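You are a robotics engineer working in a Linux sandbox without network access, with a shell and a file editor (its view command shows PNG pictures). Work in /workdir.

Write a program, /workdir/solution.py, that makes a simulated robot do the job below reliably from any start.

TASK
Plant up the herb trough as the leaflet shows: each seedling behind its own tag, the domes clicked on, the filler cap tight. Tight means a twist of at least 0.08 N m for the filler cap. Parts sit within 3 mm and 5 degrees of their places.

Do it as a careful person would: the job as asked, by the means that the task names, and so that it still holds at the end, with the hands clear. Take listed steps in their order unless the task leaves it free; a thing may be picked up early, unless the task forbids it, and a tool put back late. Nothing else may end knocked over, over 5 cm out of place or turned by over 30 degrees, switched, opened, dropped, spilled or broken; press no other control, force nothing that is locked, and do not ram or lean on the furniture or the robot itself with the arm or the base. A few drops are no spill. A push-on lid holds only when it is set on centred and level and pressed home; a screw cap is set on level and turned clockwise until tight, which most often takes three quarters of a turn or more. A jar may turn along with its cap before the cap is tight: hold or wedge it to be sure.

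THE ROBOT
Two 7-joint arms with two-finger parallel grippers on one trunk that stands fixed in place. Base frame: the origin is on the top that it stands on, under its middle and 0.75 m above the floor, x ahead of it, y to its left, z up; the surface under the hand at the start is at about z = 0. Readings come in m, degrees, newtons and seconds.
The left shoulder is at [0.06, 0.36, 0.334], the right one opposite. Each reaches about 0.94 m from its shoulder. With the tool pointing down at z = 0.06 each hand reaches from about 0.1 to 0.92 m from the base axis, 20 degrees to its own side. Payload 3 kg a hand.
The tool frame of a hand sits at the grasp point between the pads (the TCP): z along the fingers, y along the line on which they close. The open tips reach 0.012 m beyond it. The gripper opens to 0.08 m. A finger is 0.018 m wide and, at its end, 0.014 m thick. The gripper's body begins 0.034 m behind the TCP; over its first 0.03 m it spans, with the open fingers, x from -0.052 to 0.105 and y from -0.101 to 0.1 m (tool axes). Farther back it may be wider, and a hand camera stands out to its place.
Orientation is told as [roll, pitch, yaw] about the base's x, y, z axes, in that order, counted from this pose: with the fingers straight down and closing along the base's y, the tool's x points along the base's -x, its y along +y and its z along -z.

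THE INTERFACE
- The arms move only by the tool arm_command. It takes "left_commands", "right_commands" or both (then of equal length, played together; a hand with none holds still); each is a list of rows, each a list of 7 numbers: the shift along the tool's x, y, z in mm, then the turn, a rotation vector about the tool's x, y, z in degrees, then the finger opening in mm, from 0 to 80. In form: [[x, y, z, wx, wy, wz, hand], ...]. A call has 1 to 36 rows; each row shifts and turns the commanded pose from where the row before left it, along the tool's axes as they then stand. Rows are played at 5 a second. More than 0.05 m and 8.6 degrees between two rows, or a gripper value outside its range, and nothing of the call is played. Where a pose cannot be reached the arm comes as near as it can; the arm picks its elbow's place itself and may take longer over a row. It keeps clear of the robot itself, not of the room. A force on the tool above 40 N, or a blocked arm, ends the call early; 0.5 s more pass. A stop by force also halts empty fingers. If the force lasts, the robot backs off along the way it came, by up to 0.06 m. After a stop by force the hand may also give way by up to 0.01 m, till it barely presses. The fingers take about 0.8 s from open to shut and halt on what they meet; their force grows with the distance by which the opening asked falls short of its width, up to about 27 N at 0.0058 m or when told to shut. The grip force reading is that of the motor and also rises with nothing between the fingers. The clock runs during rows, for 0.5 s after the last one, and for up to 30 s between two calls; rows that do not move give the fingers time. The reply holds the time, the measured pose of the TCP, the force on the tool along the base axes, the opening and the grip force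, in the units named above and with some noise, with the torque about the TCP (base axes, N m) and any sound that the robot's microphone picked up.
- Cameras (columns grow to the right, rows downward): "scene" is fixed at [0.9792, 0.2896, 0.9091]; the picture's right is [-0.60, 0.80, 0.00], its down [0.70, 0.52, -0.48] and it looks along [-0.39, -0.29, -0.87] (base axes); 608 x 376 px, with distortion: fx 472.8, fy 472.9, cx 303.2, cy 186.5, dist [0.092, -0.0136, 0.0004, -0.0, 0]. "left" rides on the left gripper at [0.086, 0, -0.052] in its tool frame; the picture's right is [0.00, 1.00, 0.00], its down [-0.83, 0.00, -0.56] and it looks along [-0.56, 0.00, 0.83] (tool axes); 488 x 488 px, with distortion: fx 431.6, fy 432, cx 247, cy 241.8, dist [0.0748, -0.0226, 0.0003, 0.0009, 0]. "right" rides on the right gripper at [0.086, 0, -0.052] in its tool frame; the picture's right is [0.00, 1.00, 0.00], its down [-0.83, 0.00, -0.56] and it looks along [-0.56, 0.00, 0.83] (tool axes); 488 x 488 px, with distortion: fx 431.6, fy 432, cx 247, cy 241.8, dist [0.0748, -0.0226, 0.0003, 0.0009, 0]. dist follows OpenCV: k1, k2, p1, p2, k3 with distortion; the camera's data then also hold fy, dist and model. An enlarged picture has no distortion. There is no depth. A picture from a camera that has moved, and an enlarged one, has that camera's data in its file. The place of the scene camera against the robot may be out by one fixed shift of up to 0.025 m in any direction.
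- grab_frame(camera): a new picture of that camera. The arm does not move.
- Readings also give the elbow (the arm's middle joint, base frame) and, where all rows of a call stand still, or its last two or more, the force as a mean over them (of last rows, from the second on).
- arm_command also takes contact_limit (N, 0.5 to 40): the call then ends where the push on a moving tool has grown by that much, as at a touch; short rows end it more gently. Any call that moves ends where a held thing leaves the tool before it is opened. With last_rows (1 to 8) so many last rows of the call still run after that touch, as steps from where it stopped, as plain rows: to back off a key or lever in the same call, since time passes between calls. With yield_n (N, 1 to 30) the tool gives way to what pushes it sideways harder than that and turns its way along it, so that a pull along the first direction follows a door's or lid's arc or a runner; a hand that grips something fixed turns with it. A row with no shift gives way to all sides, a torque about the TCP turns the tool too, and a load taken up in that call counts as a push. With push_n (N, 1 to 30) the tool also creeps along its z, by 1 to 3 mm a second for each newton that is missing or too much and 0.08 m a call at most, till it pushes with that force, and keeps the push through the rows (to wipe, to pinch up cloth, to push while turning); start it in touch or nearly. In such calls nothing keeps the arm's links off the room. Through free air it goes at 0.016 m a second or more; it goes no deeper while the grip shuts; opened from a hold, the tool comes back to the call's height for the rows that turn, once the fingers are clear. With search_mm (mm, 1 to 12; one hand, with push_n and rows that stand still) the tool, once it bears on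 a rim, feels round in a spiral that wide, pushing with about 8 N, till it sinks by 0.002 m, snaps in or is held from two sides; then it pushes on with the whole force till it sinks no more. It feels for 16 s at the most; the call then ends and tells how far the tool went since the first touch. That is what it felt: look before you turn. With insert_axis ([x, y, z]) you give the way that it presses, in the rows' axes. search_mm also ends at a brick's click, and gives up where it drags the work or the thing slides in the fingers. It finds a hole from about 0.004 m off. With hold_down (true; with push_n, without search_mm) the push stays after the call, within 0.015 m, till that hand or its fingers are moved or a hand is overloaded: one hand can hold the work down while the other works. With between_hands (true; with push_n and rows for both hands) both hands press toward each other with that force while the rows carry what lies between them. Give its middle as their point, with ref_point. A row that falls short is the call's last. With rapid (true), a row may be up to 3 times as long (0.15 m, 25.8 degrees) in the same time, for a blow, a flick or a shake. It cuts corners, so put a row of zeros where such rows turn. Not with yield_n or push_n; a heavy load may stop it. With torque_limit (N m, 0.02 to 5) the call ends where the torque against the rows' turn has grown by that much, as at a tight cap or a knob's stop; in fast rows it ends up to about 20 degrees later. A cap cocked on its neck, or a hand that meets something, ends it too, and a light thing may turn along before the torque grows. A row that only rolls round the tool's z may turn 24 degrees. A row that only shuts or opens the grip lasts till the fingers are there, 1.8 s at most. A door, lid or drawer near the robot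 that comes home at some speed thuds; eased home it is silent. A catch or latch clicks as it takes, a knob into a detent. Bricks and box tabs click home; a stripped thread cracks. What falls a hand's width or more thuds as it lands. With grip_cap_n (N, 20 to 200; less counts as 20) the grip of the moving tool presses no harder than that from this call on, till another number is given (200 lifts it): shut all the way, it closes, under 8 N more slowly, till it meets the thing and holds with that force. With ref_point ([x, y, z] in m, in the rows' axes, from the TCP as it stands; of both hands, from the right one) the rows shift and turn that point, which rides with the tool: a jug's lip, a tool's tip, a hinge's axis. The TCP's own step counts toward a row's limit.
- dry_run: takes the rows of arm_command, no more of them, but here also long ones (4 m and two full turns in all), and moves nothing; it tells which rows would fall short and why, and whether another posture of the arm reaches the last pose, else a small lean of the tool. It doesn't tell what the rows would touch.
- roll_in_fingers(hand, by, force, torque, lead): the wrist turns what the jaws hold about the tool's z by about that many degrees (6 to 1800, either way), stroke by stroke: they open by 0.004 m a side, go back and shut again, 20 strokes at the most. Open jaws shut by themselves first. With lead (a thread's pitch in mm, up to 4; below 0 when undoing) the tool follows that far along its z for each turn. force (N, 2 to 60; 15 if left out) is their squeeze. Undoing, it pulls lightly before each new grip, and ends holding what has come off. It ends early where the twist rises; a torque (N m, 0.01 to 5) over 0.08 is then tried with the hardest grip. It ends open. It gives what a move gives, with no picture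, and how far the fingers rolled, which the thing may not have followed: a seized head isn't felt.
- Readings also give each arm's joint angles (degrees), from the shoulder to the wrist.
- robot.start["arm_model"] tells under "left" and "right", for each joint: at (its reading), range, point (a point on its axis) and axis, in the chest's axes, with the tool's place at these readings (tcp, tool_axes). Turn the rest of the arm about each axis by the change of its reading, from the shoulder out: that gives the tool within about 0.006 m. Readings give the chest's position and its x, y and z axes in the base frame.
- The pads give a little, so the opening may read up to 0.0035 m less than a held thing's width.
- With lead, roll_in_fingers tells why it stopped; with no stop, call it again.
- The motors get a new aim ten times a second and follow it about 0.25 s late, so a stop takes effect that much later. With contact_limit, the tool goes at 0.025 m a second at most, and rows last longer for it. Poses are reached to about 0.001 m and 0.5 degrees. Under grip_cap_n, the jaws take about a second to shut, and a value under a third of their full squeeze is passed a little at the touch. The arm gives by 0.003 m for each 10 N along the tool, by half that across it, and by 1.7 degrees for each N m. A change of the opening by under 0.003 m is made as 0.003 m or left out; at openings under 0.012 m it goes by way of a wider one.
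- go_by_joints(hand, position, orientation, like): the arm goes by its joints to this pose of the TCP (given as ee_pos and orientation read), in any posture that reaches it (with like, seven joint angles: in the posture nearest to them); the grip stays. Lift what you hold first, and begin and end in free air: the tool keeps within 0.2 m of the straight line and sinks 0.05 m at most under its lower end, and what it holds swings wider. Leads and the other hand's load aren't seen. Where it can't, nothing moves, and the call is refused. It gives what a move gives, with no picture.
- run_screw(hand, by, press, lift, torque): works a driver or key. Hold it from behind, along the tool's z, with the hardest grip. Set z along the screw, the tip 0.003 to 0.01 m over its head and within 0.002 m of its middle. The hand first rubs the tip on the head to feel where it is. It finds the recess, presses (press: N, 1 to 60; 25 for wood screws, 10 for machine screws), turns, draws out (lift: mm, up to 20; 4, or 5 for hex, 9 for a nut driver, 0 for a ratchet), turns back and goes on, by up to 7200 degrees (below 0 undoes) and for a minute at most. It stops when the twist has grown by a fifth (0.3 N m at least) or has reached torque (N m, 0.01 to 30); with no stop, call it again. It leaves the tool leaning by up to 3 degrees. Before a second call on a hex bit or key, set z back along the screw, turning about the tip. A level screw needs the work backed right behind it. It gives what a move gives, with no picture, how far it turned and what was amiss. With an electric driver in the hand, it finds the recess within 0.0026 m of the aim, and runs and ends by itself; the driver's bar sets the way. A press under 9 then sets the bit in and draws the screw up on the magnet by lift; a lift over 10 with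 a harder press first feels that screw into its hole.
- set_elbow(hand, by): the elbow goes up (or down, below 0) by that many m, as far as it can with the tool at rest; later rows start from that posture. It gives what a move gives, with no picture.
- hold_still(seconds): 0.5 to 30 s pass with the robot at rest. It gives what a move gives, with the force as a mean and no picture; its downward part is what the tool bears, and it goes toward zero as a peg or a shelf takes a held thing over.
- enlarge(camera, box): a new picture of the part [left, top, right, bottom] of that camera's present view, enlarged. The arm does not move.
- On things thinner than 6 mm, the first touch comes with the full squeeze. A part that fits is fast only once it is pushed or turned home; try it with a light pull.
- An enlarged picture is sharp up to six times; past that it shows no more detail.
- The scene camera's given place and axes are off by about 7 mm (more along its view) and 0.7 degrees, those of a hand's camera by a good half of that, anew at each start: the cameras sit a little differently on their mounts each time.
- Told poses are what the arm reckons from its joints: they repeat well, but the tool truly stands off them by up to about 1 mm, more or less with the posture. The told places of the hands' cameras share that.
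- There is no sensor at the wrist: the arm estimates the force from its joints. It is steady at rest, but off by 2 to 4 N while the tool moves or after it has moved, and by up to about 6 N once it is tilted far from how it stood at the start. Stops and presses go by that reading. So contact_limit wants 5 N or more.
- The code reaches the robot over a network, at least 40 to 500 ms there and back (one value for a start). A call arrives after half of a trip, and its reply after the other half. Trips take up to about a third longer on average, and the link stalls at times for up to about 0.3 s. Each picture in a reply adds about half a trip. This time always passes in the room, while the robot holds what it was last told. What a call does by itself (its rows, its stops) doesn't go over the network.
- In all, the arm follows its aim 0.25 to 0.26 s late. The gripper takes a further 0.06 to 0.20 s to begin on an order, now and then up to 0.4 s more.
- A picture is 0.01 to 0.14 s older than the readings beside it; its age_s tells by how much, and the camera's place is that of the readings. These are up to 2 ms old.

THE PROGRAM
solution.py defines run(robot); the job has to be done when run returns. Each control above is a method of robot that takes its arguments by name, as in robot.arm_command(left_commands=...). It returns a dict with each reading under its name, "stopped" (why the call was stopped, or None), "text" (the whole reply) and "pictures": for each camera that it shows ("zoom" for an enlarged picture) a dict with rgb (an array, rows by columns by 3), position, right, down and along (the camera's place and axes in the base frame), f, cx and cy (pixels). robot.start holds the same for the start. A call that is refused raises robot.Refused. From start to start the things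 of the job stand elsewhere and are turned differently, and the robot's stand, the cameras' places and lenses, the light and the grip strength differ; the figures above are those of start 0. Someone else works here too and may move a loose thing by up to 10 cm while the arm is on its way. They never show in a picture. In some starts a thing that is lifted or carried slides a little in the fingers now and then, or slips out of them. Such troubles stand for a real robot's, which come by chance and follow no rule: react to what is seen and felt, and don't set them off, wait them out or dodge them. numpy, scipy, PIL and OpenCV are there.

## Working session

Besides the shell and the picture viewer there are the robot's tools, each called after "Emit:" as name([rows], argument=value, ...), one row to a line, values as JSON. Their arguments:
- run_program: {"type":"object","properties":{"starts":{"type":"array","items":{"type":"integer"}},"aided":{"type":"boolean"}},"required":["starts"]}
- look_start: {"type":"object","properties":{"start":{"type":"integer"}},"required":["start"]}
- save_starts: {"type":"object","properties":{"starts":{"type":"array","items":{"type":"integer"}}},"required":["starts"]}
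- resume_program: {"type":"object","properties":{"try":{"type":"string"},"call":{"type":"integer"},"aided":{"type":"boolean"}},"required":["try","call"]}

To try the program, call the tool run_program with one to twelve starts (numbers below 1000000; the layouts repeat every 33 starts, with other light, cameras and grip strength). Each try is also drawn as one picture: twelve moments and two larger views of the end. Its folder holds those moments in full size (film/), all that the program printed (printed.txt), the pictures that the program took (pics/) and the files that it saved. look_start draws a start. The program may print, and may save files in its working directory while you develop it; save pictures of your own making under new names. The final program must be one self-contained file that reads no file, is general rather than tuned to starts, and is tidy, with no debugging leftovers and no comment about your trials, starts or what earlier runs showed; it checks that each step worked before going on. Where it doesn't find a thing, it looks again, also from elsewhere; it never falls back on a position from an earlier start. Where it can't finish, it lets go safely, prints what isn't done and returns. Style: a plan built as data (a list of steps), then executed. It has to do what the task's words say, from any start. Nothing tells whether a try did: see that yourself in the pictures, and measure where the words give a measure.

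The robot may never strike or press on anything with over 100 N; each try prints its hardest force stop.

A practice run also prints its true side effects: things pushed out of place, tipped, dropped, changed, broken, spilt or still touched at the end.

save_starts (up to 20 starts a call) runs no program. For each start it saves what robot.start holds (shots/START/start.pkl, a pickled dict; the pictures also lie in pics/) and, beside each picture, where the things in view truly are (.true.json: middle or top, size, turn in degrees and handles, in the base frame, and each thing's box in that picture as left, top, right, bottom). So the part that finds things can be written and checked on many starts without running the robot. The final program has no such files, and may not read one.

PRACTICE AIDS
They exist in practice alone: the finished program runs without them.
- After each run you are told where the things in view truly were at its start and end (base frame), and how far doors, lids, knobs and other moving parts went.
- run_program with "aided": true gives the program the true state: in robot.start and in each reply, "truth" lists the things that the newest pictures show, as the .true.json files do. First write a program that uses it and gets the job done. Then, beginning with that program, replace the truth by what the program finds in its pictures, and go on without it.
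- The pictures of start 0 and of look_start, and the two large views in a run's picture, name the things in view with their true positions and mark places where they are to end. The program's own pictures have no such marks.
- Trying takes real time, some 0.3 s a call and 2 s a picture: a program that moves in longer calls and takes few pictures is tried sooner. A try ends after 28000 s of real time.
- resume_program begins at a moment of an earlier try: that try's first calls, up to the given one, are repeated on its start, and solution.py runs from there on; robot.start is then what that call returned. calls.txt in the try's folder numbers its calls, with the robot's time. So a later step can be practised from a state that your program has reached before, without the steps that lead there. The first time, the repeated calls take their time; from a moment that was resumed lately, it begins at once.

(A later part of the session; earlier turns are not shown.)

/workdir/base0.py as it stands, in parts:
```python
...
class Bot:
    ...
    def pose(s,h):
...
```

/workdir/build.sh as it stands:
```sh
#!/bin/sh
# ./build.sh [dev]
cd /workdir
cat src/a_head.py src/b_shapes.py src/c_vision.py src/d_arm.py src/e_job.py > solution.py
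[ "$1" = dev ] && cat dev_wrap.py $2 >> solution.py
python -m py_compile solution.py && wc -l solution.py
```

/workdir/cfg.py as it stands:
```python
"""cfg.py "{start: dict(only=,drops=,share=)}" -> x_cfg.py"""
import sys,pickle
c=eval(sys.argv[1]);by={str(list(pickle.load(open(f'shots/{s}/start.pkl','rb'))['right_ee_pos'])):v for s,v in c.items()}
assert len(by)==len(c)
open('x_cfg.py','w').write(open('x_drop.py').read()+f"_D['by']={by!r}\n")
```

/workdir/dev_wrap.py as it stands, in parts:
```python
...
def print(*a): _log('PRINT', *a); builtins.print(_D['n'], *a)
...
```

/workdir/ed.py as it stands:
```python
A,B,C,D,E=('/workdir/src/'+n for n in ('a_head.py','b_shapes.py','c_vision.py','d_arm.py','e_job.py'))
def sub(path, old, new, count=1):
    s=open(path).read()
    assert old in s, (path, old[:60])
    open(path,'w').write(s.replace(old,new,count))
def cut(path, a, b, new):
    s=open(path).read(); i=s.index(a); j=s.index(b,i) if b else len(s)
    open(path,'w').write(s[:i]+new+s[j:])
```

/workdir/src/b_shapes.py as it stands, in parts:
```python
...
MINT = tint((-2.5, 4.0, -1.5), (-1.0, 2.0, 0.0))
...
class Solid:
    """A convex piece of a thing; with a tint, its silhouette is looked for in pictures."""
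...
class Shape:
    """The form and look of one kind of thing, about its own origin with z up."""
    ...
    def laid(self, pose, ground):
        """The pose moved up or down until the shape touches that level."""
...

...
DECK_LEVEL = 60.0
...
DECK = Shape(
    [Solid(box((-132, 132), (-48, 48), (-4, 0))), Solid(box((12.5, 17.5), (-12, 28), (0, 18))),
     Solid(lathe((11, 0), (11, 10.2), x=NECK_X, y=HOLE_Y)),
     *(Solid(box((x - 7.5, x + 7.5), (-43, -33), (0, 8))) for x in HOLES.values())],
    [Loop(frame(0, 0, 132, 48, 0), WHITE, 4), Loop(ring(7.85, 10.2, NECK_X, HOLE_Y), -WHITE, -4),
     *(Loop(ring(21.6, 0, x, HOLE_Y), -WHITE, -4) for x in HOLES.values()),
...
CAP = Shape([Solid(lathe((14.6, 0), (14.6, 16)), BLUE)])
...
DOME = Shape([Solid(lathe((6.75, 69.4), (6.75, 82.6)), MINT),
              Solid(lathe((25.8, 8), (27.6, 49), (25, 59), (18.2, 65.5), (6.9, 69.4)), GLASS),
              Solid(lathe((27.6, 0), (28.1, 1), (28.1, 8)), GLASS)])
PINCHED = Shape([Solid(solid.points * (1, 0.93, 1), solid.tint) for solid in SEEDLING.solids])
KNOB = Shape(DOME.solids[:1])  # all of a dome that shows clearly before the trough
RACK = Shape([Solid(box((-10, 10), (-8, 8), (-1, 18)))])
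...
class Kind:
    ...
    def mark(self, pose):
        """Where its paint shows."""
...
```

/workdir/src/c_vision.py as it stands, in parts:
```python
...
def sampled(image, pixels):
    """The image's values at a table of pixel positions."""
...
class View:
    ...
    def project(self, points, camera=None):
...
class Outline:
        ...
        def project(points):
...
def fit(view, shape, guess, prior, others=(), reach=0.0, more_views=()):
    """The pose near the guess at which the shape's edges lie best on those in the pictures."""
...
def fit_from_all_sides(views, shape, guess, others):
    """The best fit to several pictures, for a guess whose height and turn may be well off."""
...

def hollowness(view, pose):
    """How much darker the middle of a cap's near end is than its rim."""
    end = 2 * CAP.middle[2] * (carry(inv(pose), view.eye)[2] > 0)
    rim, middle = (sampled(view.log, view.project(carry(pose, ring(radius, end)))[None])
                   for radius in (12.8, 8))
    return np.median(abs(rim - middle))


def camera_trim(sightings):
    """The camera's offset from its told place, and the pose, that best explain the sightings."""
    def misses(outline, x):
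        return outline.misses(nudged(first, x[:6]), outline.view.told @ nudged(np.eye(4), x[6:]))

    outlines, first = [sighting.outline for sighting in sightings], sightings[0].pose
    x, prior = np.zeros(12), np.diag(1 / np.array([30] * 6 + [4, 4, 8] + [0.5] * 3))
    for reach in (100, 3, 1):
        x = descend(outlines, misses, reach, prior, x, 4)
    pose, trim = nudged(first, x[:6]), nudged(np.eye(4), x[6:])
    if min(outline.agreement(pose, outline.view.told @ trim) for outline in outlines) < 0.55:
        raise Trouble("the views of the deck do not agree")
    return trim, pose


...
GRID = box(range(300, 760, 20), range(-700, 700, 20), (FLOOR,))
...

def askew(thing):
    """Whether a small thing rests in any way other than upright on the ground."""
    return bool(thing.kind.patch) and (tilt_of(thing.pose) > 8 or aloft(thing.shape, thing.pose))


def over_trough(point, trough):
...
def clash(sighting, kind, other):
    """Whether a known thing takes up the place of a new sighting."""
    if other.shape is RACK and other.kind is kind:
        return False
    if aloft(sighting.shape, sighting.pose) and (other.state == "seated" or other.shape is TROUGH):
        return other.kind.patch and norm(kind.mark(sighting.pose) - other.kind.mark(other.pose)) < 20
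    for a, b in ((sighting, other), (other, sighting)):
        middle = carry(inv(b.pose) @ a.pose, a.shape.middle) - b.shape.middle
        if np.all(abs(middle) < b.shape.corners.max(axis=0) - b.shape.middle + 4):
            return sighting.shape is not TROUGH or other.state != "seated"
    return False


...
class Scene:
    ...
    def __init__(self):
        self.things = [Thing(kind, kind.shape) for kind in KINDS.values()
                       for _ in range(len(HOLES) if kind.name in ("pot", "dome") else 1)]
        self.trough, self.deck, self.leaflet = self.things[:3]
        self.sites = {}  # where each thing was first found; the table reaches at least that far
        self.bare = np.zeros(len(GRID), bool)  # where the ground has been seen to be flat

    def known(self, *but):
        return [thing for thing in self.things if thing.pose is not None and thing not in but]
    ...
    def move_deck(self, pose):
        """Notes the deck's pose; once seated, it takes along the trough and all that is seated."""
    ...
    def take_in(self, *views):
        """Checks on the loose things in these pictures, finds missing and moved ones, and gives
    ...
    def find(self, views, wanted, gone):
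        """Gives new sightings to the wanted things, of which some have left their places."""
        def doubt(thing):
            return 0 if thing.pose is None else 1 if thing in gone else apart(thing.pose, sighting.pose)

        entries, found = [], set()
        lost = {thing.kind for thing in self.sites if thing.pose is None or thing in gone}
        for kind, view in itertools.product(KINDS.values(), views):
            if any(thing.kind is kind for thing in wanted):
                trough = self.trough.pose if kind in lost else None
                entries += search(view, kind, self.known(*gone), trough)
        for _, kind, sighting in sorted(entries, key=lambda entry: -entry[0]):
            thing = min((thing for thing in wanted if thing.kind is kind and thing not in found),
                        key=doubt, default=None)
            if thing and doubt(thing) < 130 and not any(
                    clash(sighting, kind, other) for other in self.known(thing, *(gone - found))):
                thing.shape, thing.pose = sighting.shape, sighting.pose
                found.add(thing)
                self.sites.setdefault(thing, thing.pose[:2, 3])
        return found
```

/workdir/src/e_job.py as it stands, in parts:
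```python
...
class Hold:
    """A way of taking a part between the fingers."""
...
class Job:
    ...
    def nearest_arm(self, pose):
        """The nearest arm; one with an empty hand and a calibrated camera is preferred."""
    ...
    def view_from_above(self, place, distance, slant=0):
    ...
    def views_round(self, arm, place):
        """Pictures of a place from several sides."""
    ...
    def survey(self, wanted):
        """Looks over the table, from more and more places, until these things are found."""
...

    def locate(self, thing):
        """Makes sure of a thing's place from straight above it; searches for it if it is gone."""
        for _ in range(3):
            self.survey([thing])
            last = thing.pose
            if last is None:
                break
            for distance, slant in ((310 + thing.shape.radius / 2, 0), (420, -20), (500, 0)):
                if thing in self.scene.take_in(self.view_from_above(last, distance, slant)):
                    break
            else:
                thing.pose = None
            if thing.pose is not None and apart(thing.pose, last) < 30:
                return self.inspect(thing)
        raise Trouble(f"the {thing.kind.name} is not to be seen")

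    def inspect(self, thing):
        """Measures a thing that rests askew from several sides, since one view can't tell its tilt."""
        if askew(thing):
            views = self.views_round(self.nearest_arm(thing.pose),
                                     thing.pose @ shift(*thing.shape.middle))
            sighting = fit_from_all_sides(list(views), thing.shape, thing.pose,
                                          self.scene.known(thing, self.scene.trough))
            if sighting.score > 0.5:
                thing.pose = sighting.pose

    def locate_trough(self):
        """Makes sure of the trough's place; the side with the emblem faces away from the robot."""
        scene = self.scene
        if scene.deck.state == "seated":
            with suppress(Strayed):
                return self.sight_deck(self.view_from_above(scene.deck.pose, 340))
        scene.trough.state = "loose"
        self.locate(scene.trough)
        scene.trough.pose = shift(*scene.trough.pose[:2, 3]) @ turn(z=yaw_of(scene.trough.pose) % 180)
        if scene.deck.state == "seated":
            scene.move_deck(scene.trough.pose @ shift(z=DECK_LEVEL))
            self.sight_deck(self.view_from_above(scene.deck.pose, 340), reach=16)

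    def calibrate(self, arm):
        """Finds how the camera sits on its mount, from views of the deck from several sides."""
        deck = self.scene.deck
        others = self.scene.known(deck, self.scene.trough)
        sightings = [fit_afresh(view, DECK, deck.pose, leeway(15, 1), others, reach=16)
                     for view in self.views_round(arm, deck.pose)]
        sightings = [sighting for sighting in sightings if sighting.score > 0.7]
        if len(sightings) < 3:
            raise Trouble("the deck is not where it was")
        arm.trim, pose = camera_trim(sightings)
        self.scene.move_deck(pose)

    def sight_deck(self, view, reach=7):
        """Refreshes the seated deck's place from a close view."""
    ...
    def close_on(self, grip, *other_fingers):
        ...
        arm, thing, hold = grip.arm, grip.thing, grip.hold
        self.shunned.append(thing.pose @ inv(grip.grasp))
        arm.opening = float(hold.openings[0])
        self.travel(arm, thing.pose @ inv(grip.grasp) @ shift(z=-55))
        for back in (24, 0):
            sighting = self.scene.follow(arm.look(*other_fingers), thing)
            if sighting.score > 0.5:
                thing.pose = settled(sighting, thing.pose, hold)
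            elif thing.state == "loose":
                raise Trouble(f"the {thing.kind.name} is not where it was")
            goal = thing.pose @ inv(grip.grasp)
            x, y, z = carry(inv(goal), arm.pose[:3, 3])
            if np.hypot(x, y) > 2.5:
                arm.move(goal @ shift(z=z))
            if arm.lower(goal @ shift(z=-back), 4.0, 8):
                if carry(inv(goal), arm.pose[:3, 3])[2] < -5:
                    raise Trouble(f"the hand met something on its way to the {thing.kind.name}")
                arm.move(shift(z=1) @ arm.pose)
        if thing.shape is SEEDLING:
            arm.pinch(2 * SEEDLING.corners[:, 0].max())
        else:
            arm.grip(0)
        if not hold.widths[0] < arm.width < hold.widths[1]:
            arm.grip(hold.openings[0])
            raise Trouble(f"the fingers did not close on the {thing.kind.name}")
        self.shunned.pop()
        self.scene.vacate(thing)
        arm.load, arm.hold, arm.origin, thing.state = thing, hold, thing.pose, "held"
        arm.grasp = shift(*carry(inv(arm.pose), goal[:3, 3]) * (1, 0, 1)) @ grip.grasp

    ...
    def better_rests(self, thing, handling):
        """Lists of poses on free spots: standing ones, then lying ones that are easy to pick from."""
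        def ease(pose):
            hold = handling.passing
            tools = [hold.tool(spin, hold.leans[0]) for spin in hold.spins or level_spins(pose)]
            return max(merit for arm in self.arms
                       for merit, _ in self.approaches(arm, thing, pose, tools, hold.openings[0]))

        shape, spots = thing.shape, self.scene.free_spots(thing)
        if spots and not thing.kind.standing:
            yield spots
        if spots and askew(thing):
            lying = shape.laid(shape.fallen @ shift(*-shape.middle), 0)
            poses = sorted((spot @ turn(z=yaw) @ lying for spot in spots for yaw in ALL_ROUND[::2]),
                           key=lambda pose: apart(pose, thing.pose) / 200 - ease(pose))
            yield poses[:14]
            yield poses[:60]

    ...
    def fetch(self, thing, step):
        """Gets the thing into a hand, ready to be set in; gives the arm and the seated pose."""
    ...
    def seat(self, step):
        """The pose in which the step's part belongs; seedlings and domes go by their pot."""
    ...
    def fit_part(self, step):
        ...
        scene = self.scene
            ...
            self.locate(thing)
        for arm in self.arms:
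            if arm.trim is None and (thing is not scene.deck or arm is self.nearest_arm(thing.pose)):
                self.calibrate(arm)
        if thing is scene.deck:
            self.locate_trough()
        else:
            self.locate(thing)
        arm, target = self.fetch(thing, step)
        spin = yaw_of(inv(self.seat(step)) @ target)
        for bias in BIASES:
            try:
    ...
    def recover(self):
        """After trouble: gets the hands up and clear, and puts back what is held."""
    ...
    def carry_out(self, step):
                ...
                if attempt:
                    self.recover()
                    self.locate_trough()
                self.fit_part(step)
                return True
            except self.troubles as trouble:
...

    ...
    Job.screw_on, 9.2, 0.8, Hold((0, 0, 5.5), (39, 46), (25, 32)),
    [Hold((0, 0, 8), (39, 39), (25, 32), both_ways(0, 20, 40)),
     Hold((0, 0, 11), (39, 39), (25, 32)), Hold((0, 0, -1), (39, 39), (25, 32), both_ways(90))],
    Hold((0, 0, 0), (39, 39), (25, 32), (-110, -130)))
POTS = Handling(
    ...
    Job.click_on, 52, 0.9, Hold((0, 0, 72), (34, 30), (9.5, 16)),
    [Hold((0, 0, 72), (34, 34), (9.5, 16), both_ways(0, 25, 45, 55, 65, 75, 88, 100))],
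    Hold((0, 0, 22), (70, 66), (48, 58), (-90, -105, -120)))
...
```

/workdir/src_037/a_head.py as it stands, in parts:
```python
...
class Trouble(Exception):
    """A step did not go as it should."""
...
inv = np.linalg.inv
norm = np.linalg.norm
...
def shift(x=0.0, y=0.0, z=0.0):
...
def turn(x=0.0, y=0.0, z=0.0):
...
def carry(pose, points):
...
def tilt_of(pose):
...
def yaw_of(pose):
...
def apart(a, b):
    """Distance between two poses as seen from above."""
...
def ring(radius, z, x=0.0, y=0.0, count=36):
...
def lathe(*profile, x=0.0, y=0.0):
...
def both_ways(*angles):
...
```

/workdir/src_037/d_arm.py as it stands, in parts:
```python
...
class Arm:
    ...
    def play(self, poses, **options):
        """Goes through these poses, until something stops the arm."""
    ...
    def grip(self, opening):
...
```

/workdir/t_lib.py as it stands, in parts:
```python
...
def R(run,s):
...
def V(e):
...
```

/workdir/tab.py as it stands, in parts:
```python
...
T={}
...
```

```bash
cd /workdir && python - <<'E'
from ed import *
cut(C,'def hollowness','def camera_trim','''def ends_told_apart(views, pose):
    """A cap's pose the right way round: its open end shows a rim round a darker hollow."""
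    view = max(views, key=lambda view: abs(view.pose[:, 2] @ pose[:, 2]))
    height, top_is_near = 2 * CAP.middle[2], carry(inv(pose), view.eye)[2] > 0
    rings = [carry(pose, ring(radius, height * top_is_near)) for radius in (12.8, 8)]
    rim, middle = sampled(view.log, np.array([view.project(points) for points in rings]))
    hollow = np.median(abs(rim - middle)) > 0.3
    return pose @ shift(z=height) @ turn(x=180) if hollow == top_is_near else pose


''')
sub(C,'''        return other.kind.patch and norm(kind.mark(sighting.pose) - other.kind.mark(other.pose)) < 20
''','''        marks = kind.mark(sighting.pose) - other.kind.mark(other.pose)
        return other.kind.patch and min(norm(marks), norm(middle_of(sighting) - middle_of(other))) < 21
''')
sub(C,'''def askew(thing):''','''def middle_of(thing):
    return carry(thing.pose, thing.shape.middle)


def askew(thing):''')
sub(C,'''        self.bare = np.zeros(len(GRID), bool)  # where the ground has been seen to be flat
''','''        self.bare = np.zeros(len(GRID), bool)  # where the ground has been seen to be flat
        self.phantoms = []  # where the thing in demand only seemed to be
''')
sub(C,'''            if thing and doubt(thing) < 130 and not any(
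''','''            disproved = any(norm(middle_of(sighting) - place) < 20 for place in self.phantoms)
            if thing and doubt(thing) < 130 and not disproved and not any(
''')
cut(E,'    def locate(self, thing):','    def calibrate','''    def locate(self, thing):
        """Makes sure of a thing's place from straight above it; searches for it if it is gone."""
        self.scene.phantoms.clear()
        for _ in range(6):
            self.survey([thing])
            last = thing.pose
            if last is None:
                break
            for distance, slant in ((310 + thing.shape.radius / 2, 0), (420, -20), (500, 0)):
                view = self.view_from_above(last, distance, slant)
                if thing in self.scene.take_in(view):
                    break
            else:
                thing.pose, view = last, None
            if apart(thing.pose, last) < 30:
                if self.inspect(thing, view):
                    return
                self.scene.phantoms.append(middle_of(thing))
                thing.pose = None
        raise Trouble(f"the {thing.kind.name} is not to be seen")

    def inspect(self, thing, view):
        """Whether the thing is there, given the picture that showed it from above, if any did.

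        One that rests askew is measured from several sides, since one view can't tell its tilt.
        """
        views = [view] if view else []
        if askew(thing):
            views = list(self.views_round(self.nearest_arm(thing.pose), shift(*middle_of(thing))))
            sighting = fit_from_all_sides(views, thing.shape, thing.pose,
                                          self.scene.known(thing, self.scene.trough))
            if sighting.score < 0.43:
                return False
            thing.pose = sighting.pose
        if views and thing.shape is CAP:
            thing.pose = ends_told_apart(views, thing.pose)
        return bool(views)

    def locate_trough(self):
        """Makes sure of the trough's place; the side with the emblem faces away from the robot."""
        trough, deck = self.scene.trough, self.scene.deck
        if deck.state == "seated":
            with suppress(Strayed):
                return self.sight_deck(self.view_from_above(deck.pose, 340))
        trough.state = "loose"
        self.locate(trough)
        trough.pose = shift(*trough.pose[:2, 3]) @ turn(z=yaw_of(trough.pose) % 180)
        trough.state = "fixed"
        if deck.state == "seated":
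            self.scene.move_deck(trough.pose @ shift(z=DECK_LEVEL))
            self.sight_deck(self.view_from_above(deck.pose, 340), reach=16)

''')
sub(E,'''            elif thing.state == "loose":
                raise Trouble(f"the {thing.kind.name} is not where it was")
''','''            elif (thing.state == "loose" and sighting.outline.seen > 0.3
                  and not (askew(thing) and sighting.score > 0.35)):
                raise Trouble(f"the {thing.kind.name} is not where it was")
''')
sub(E,'''            arm.grip(0)
        if not hold.widths[0]''','''            arm.grip(0)
            if arm.width > hold.widths[1]:
                arm.play([arm.pose @ shift(z=-3)] * 4)  # frees fingertips that bear on something
        if not hold.widths[0]''')
sub(E,'''        if spots and askew(thing):
            lying = shape.laid(shape.fallen @ shift(*-shape.middle), 0)
''','''        stances = [shape.fallen, turn(x=180)] if shape is CAP else [shape.fallen]
        for stance in stances if spots and askew(thing) else ():
            lying = shape.laid(stance @ shift(*-shape.middle), 0)
''')
sub(E,'''        for arm in self.arms:
            if arm.trim is None and (thing is not scene.deck or arm is self.nearest_arm(thing.pose)):
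                self.calibrate(arm)
        if thing is scene.deck:
            self.locate_trough()
        else:
            self.locate(thing)
        arm, target = self.fetch(thing, step)
        spin = yaw_of(inv(self.seat(step)) @ target)
''','''        covered = any(over_trough(corner, scene.trough.pose)
                      for corner in carry(scene.deck.pose, DECK.corners))
        for arm in self.arms if covered else [self.nearest_arm(scene.deck.pose)]:
            if arm.trim is None:
                self.calibrate(arm)
        if thing is not scene.deck:
            self.locate(thing)
        elif not covered:
            self.locate_trough()
        arm, target = self.fetch(thing, step)
        spin = yaw_of(inv(self.seat(step)) @ target)
        if thing is scene.deck and covered:
            self.locate_trough()
''')
sub(E,'''                    self.recover()
                    self.locate_trough()
''','''                    self.recover()
                    if self.scene.deck.state == "seated":
                        self.locate_trough()
''')
sub(E,"(25, 32), both_ways(0, 20, 40)),\n     Hold((0, 0, 11)","(25, 32), both_ways(0, 20, 40, 140, 160, 180)),\n     Hold((0, 0, 11)")
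sub(E,"(25, 32), (-110, -130)))","(25, 32), (-110, -130, -142)))")
sub(E,"[Hold((0, 0, 72), (34, 34), (9.5, 16), both_ways(0, 25, 45, 55, 65, 75, 88, 100))],","[Hold((0, 0, 72), (34, 34), (9.5, 16), both_ways(0, 25, 45, 55, 65, 75, 88)),\n     Hold((0, 0, 75), (34, 34), (9.5, 16), both_ways(100))],")
E
python - <<'E'
import sys; sys.path.insert(0,'/workdir')
from t_lib import *
for r in (6.9,6.75):
    K=Shape([Solid(lathe((r,69.4),(r,82.6)),MINT)]);es=[]
    for s in (0,4,5,9,11,14,18,22,28):
        pics,fits=R(32,s);seen=set()
        for f in fits:
            if f['shape']=='knob' and f['n'] not in seen and f['score']>.6:
                seen.add(f['n']);e=pics[f['n']];g=f['guess']
                for _ in range(2): sg=fit(V(e),K,g,f['prior']);g=sg.pose
                c=carry(sg.pose,DOME.middle);q=min((np.array(t['centre'])*1000 for t in e['truth'] if 'dome' in t['name']),key=lambda x:norm(x-c))
                es.append([*(e['pose'][:3,:3].T@(c-q)),sg.score])
    print(r,len(es),np.median(es,0),np.std(es,0))
E
```

```text
6.9 0 nan nan
6.75 0 nan nan
numpy/_core/fromnumeric.py:3860: RuntimeWarning: Mean of empty slice.
  return _methods._mean(a, axis=axis, dtype=dtype,
numpy/_core/_methods.py:144: RuntimeWarning: invalid value encountered in scalar divide
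  ret = ret.dtype.type(ret / rcount)
numpy/_core/_methods.py:222: RuntimeWarning: Degrees of freedom <= 0 for slice
  ret = _var(a, axis=axis, dtype=dtype, out=out, ddof=ddof,
numpy/_core/_methods.py:180: RuntimeWarning: invalid value encountered in divide
  arrmean = um.true_divide(arrmean, div, out=arrmean,
numpy/_core/_methods.py:214: RuntimeWarning: invalid value encountered in scalar divide
  ret = ret.dtype.type(ret / rcount)
```

```bash
cd /workdir && python - <<'E' 2>&1 | tail -5
from t_lib import *
for r in (6.9,6.75):
    K=Shape([Solid(lathe((r,69.4),(r,82.6)),MINT)]);es=[]
    for run,s in [(32,s) for s in (0,4,5,9,11,14,18,22,28)]+[(39,20),(39,22),(39,32)]:
        pics,fits=R(run,s);seen=set()
        for f in fits:
            if f['shape'] in ('knob','dome') and f['ctx']=='sight_load' and tilt_of(f['guess'])<5 and f['n'] not in seen and f['score']>.6:
                seen.add(f['n']);e=pics[f['n']];g=f['guess']
                for _ in range(2): sg=fit(V(e),K,g,f['prior']);g=sg.pose
                c=carry(sg.pose,DOME.middle);q=min((np.array(t['centre'])*1000 for t in e['truth'] if 'dome' in t['name']),key=lambda x:norm(x-c))
                es.append([*(e['pose'][:3,:3].T@(c-q)),sg.score])
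    print(r,len(es),np.median(es,0),np.std(es,0))
E
```

```text
6.9 182 [ 0.4   0.11 -0.15  1.  ] [1.17 0.45 0.85 0.07]
6.75 182 [ 0.86  0.11 -0.47  1.  ] [1.17 0.45 0.85 0.08]
```

```bash
cd /workdir && python - <<'E'
from ed import *
sub(B,"KNOB = Shape(DOME.solids[:1])  # all of a dome that shows clearly before the trough","KNOB = Shape([Solid(lathe((6.9, 69.4), (6.9, 82.6)), MINT)])  # what shows clearly of a held dome")
E
python cfg.py "{1: dict(only=(0,1),drops={0:14,1:12},share=(.1,.95)), 8: dict(only=(0,1),drops={0:14,1:12},share=(.1,.95)), 17: dict(only=(0,1),drops={0:14,1:12},share=(.1,.95)), 12: dict(only=(0,1),drops={0:14,1:12},share=(.1,.95)), 2: dict(only=(0,1),drops={0:14,1:12},share=(.4,.8)), 7: dict(only=(0,1),drops={0:14,1:12},share=(.4,.8)), **{s: dict(only=(0,2,3,4,5,6,7,11,12),drops={5:12,6:12,7:12,11:12,12:12},share=(.1,.95),seed=1) for s in (21,23,25,26)}}"; ./build.sh dev x_cfg.py
```

```text
1963 solution.py
```

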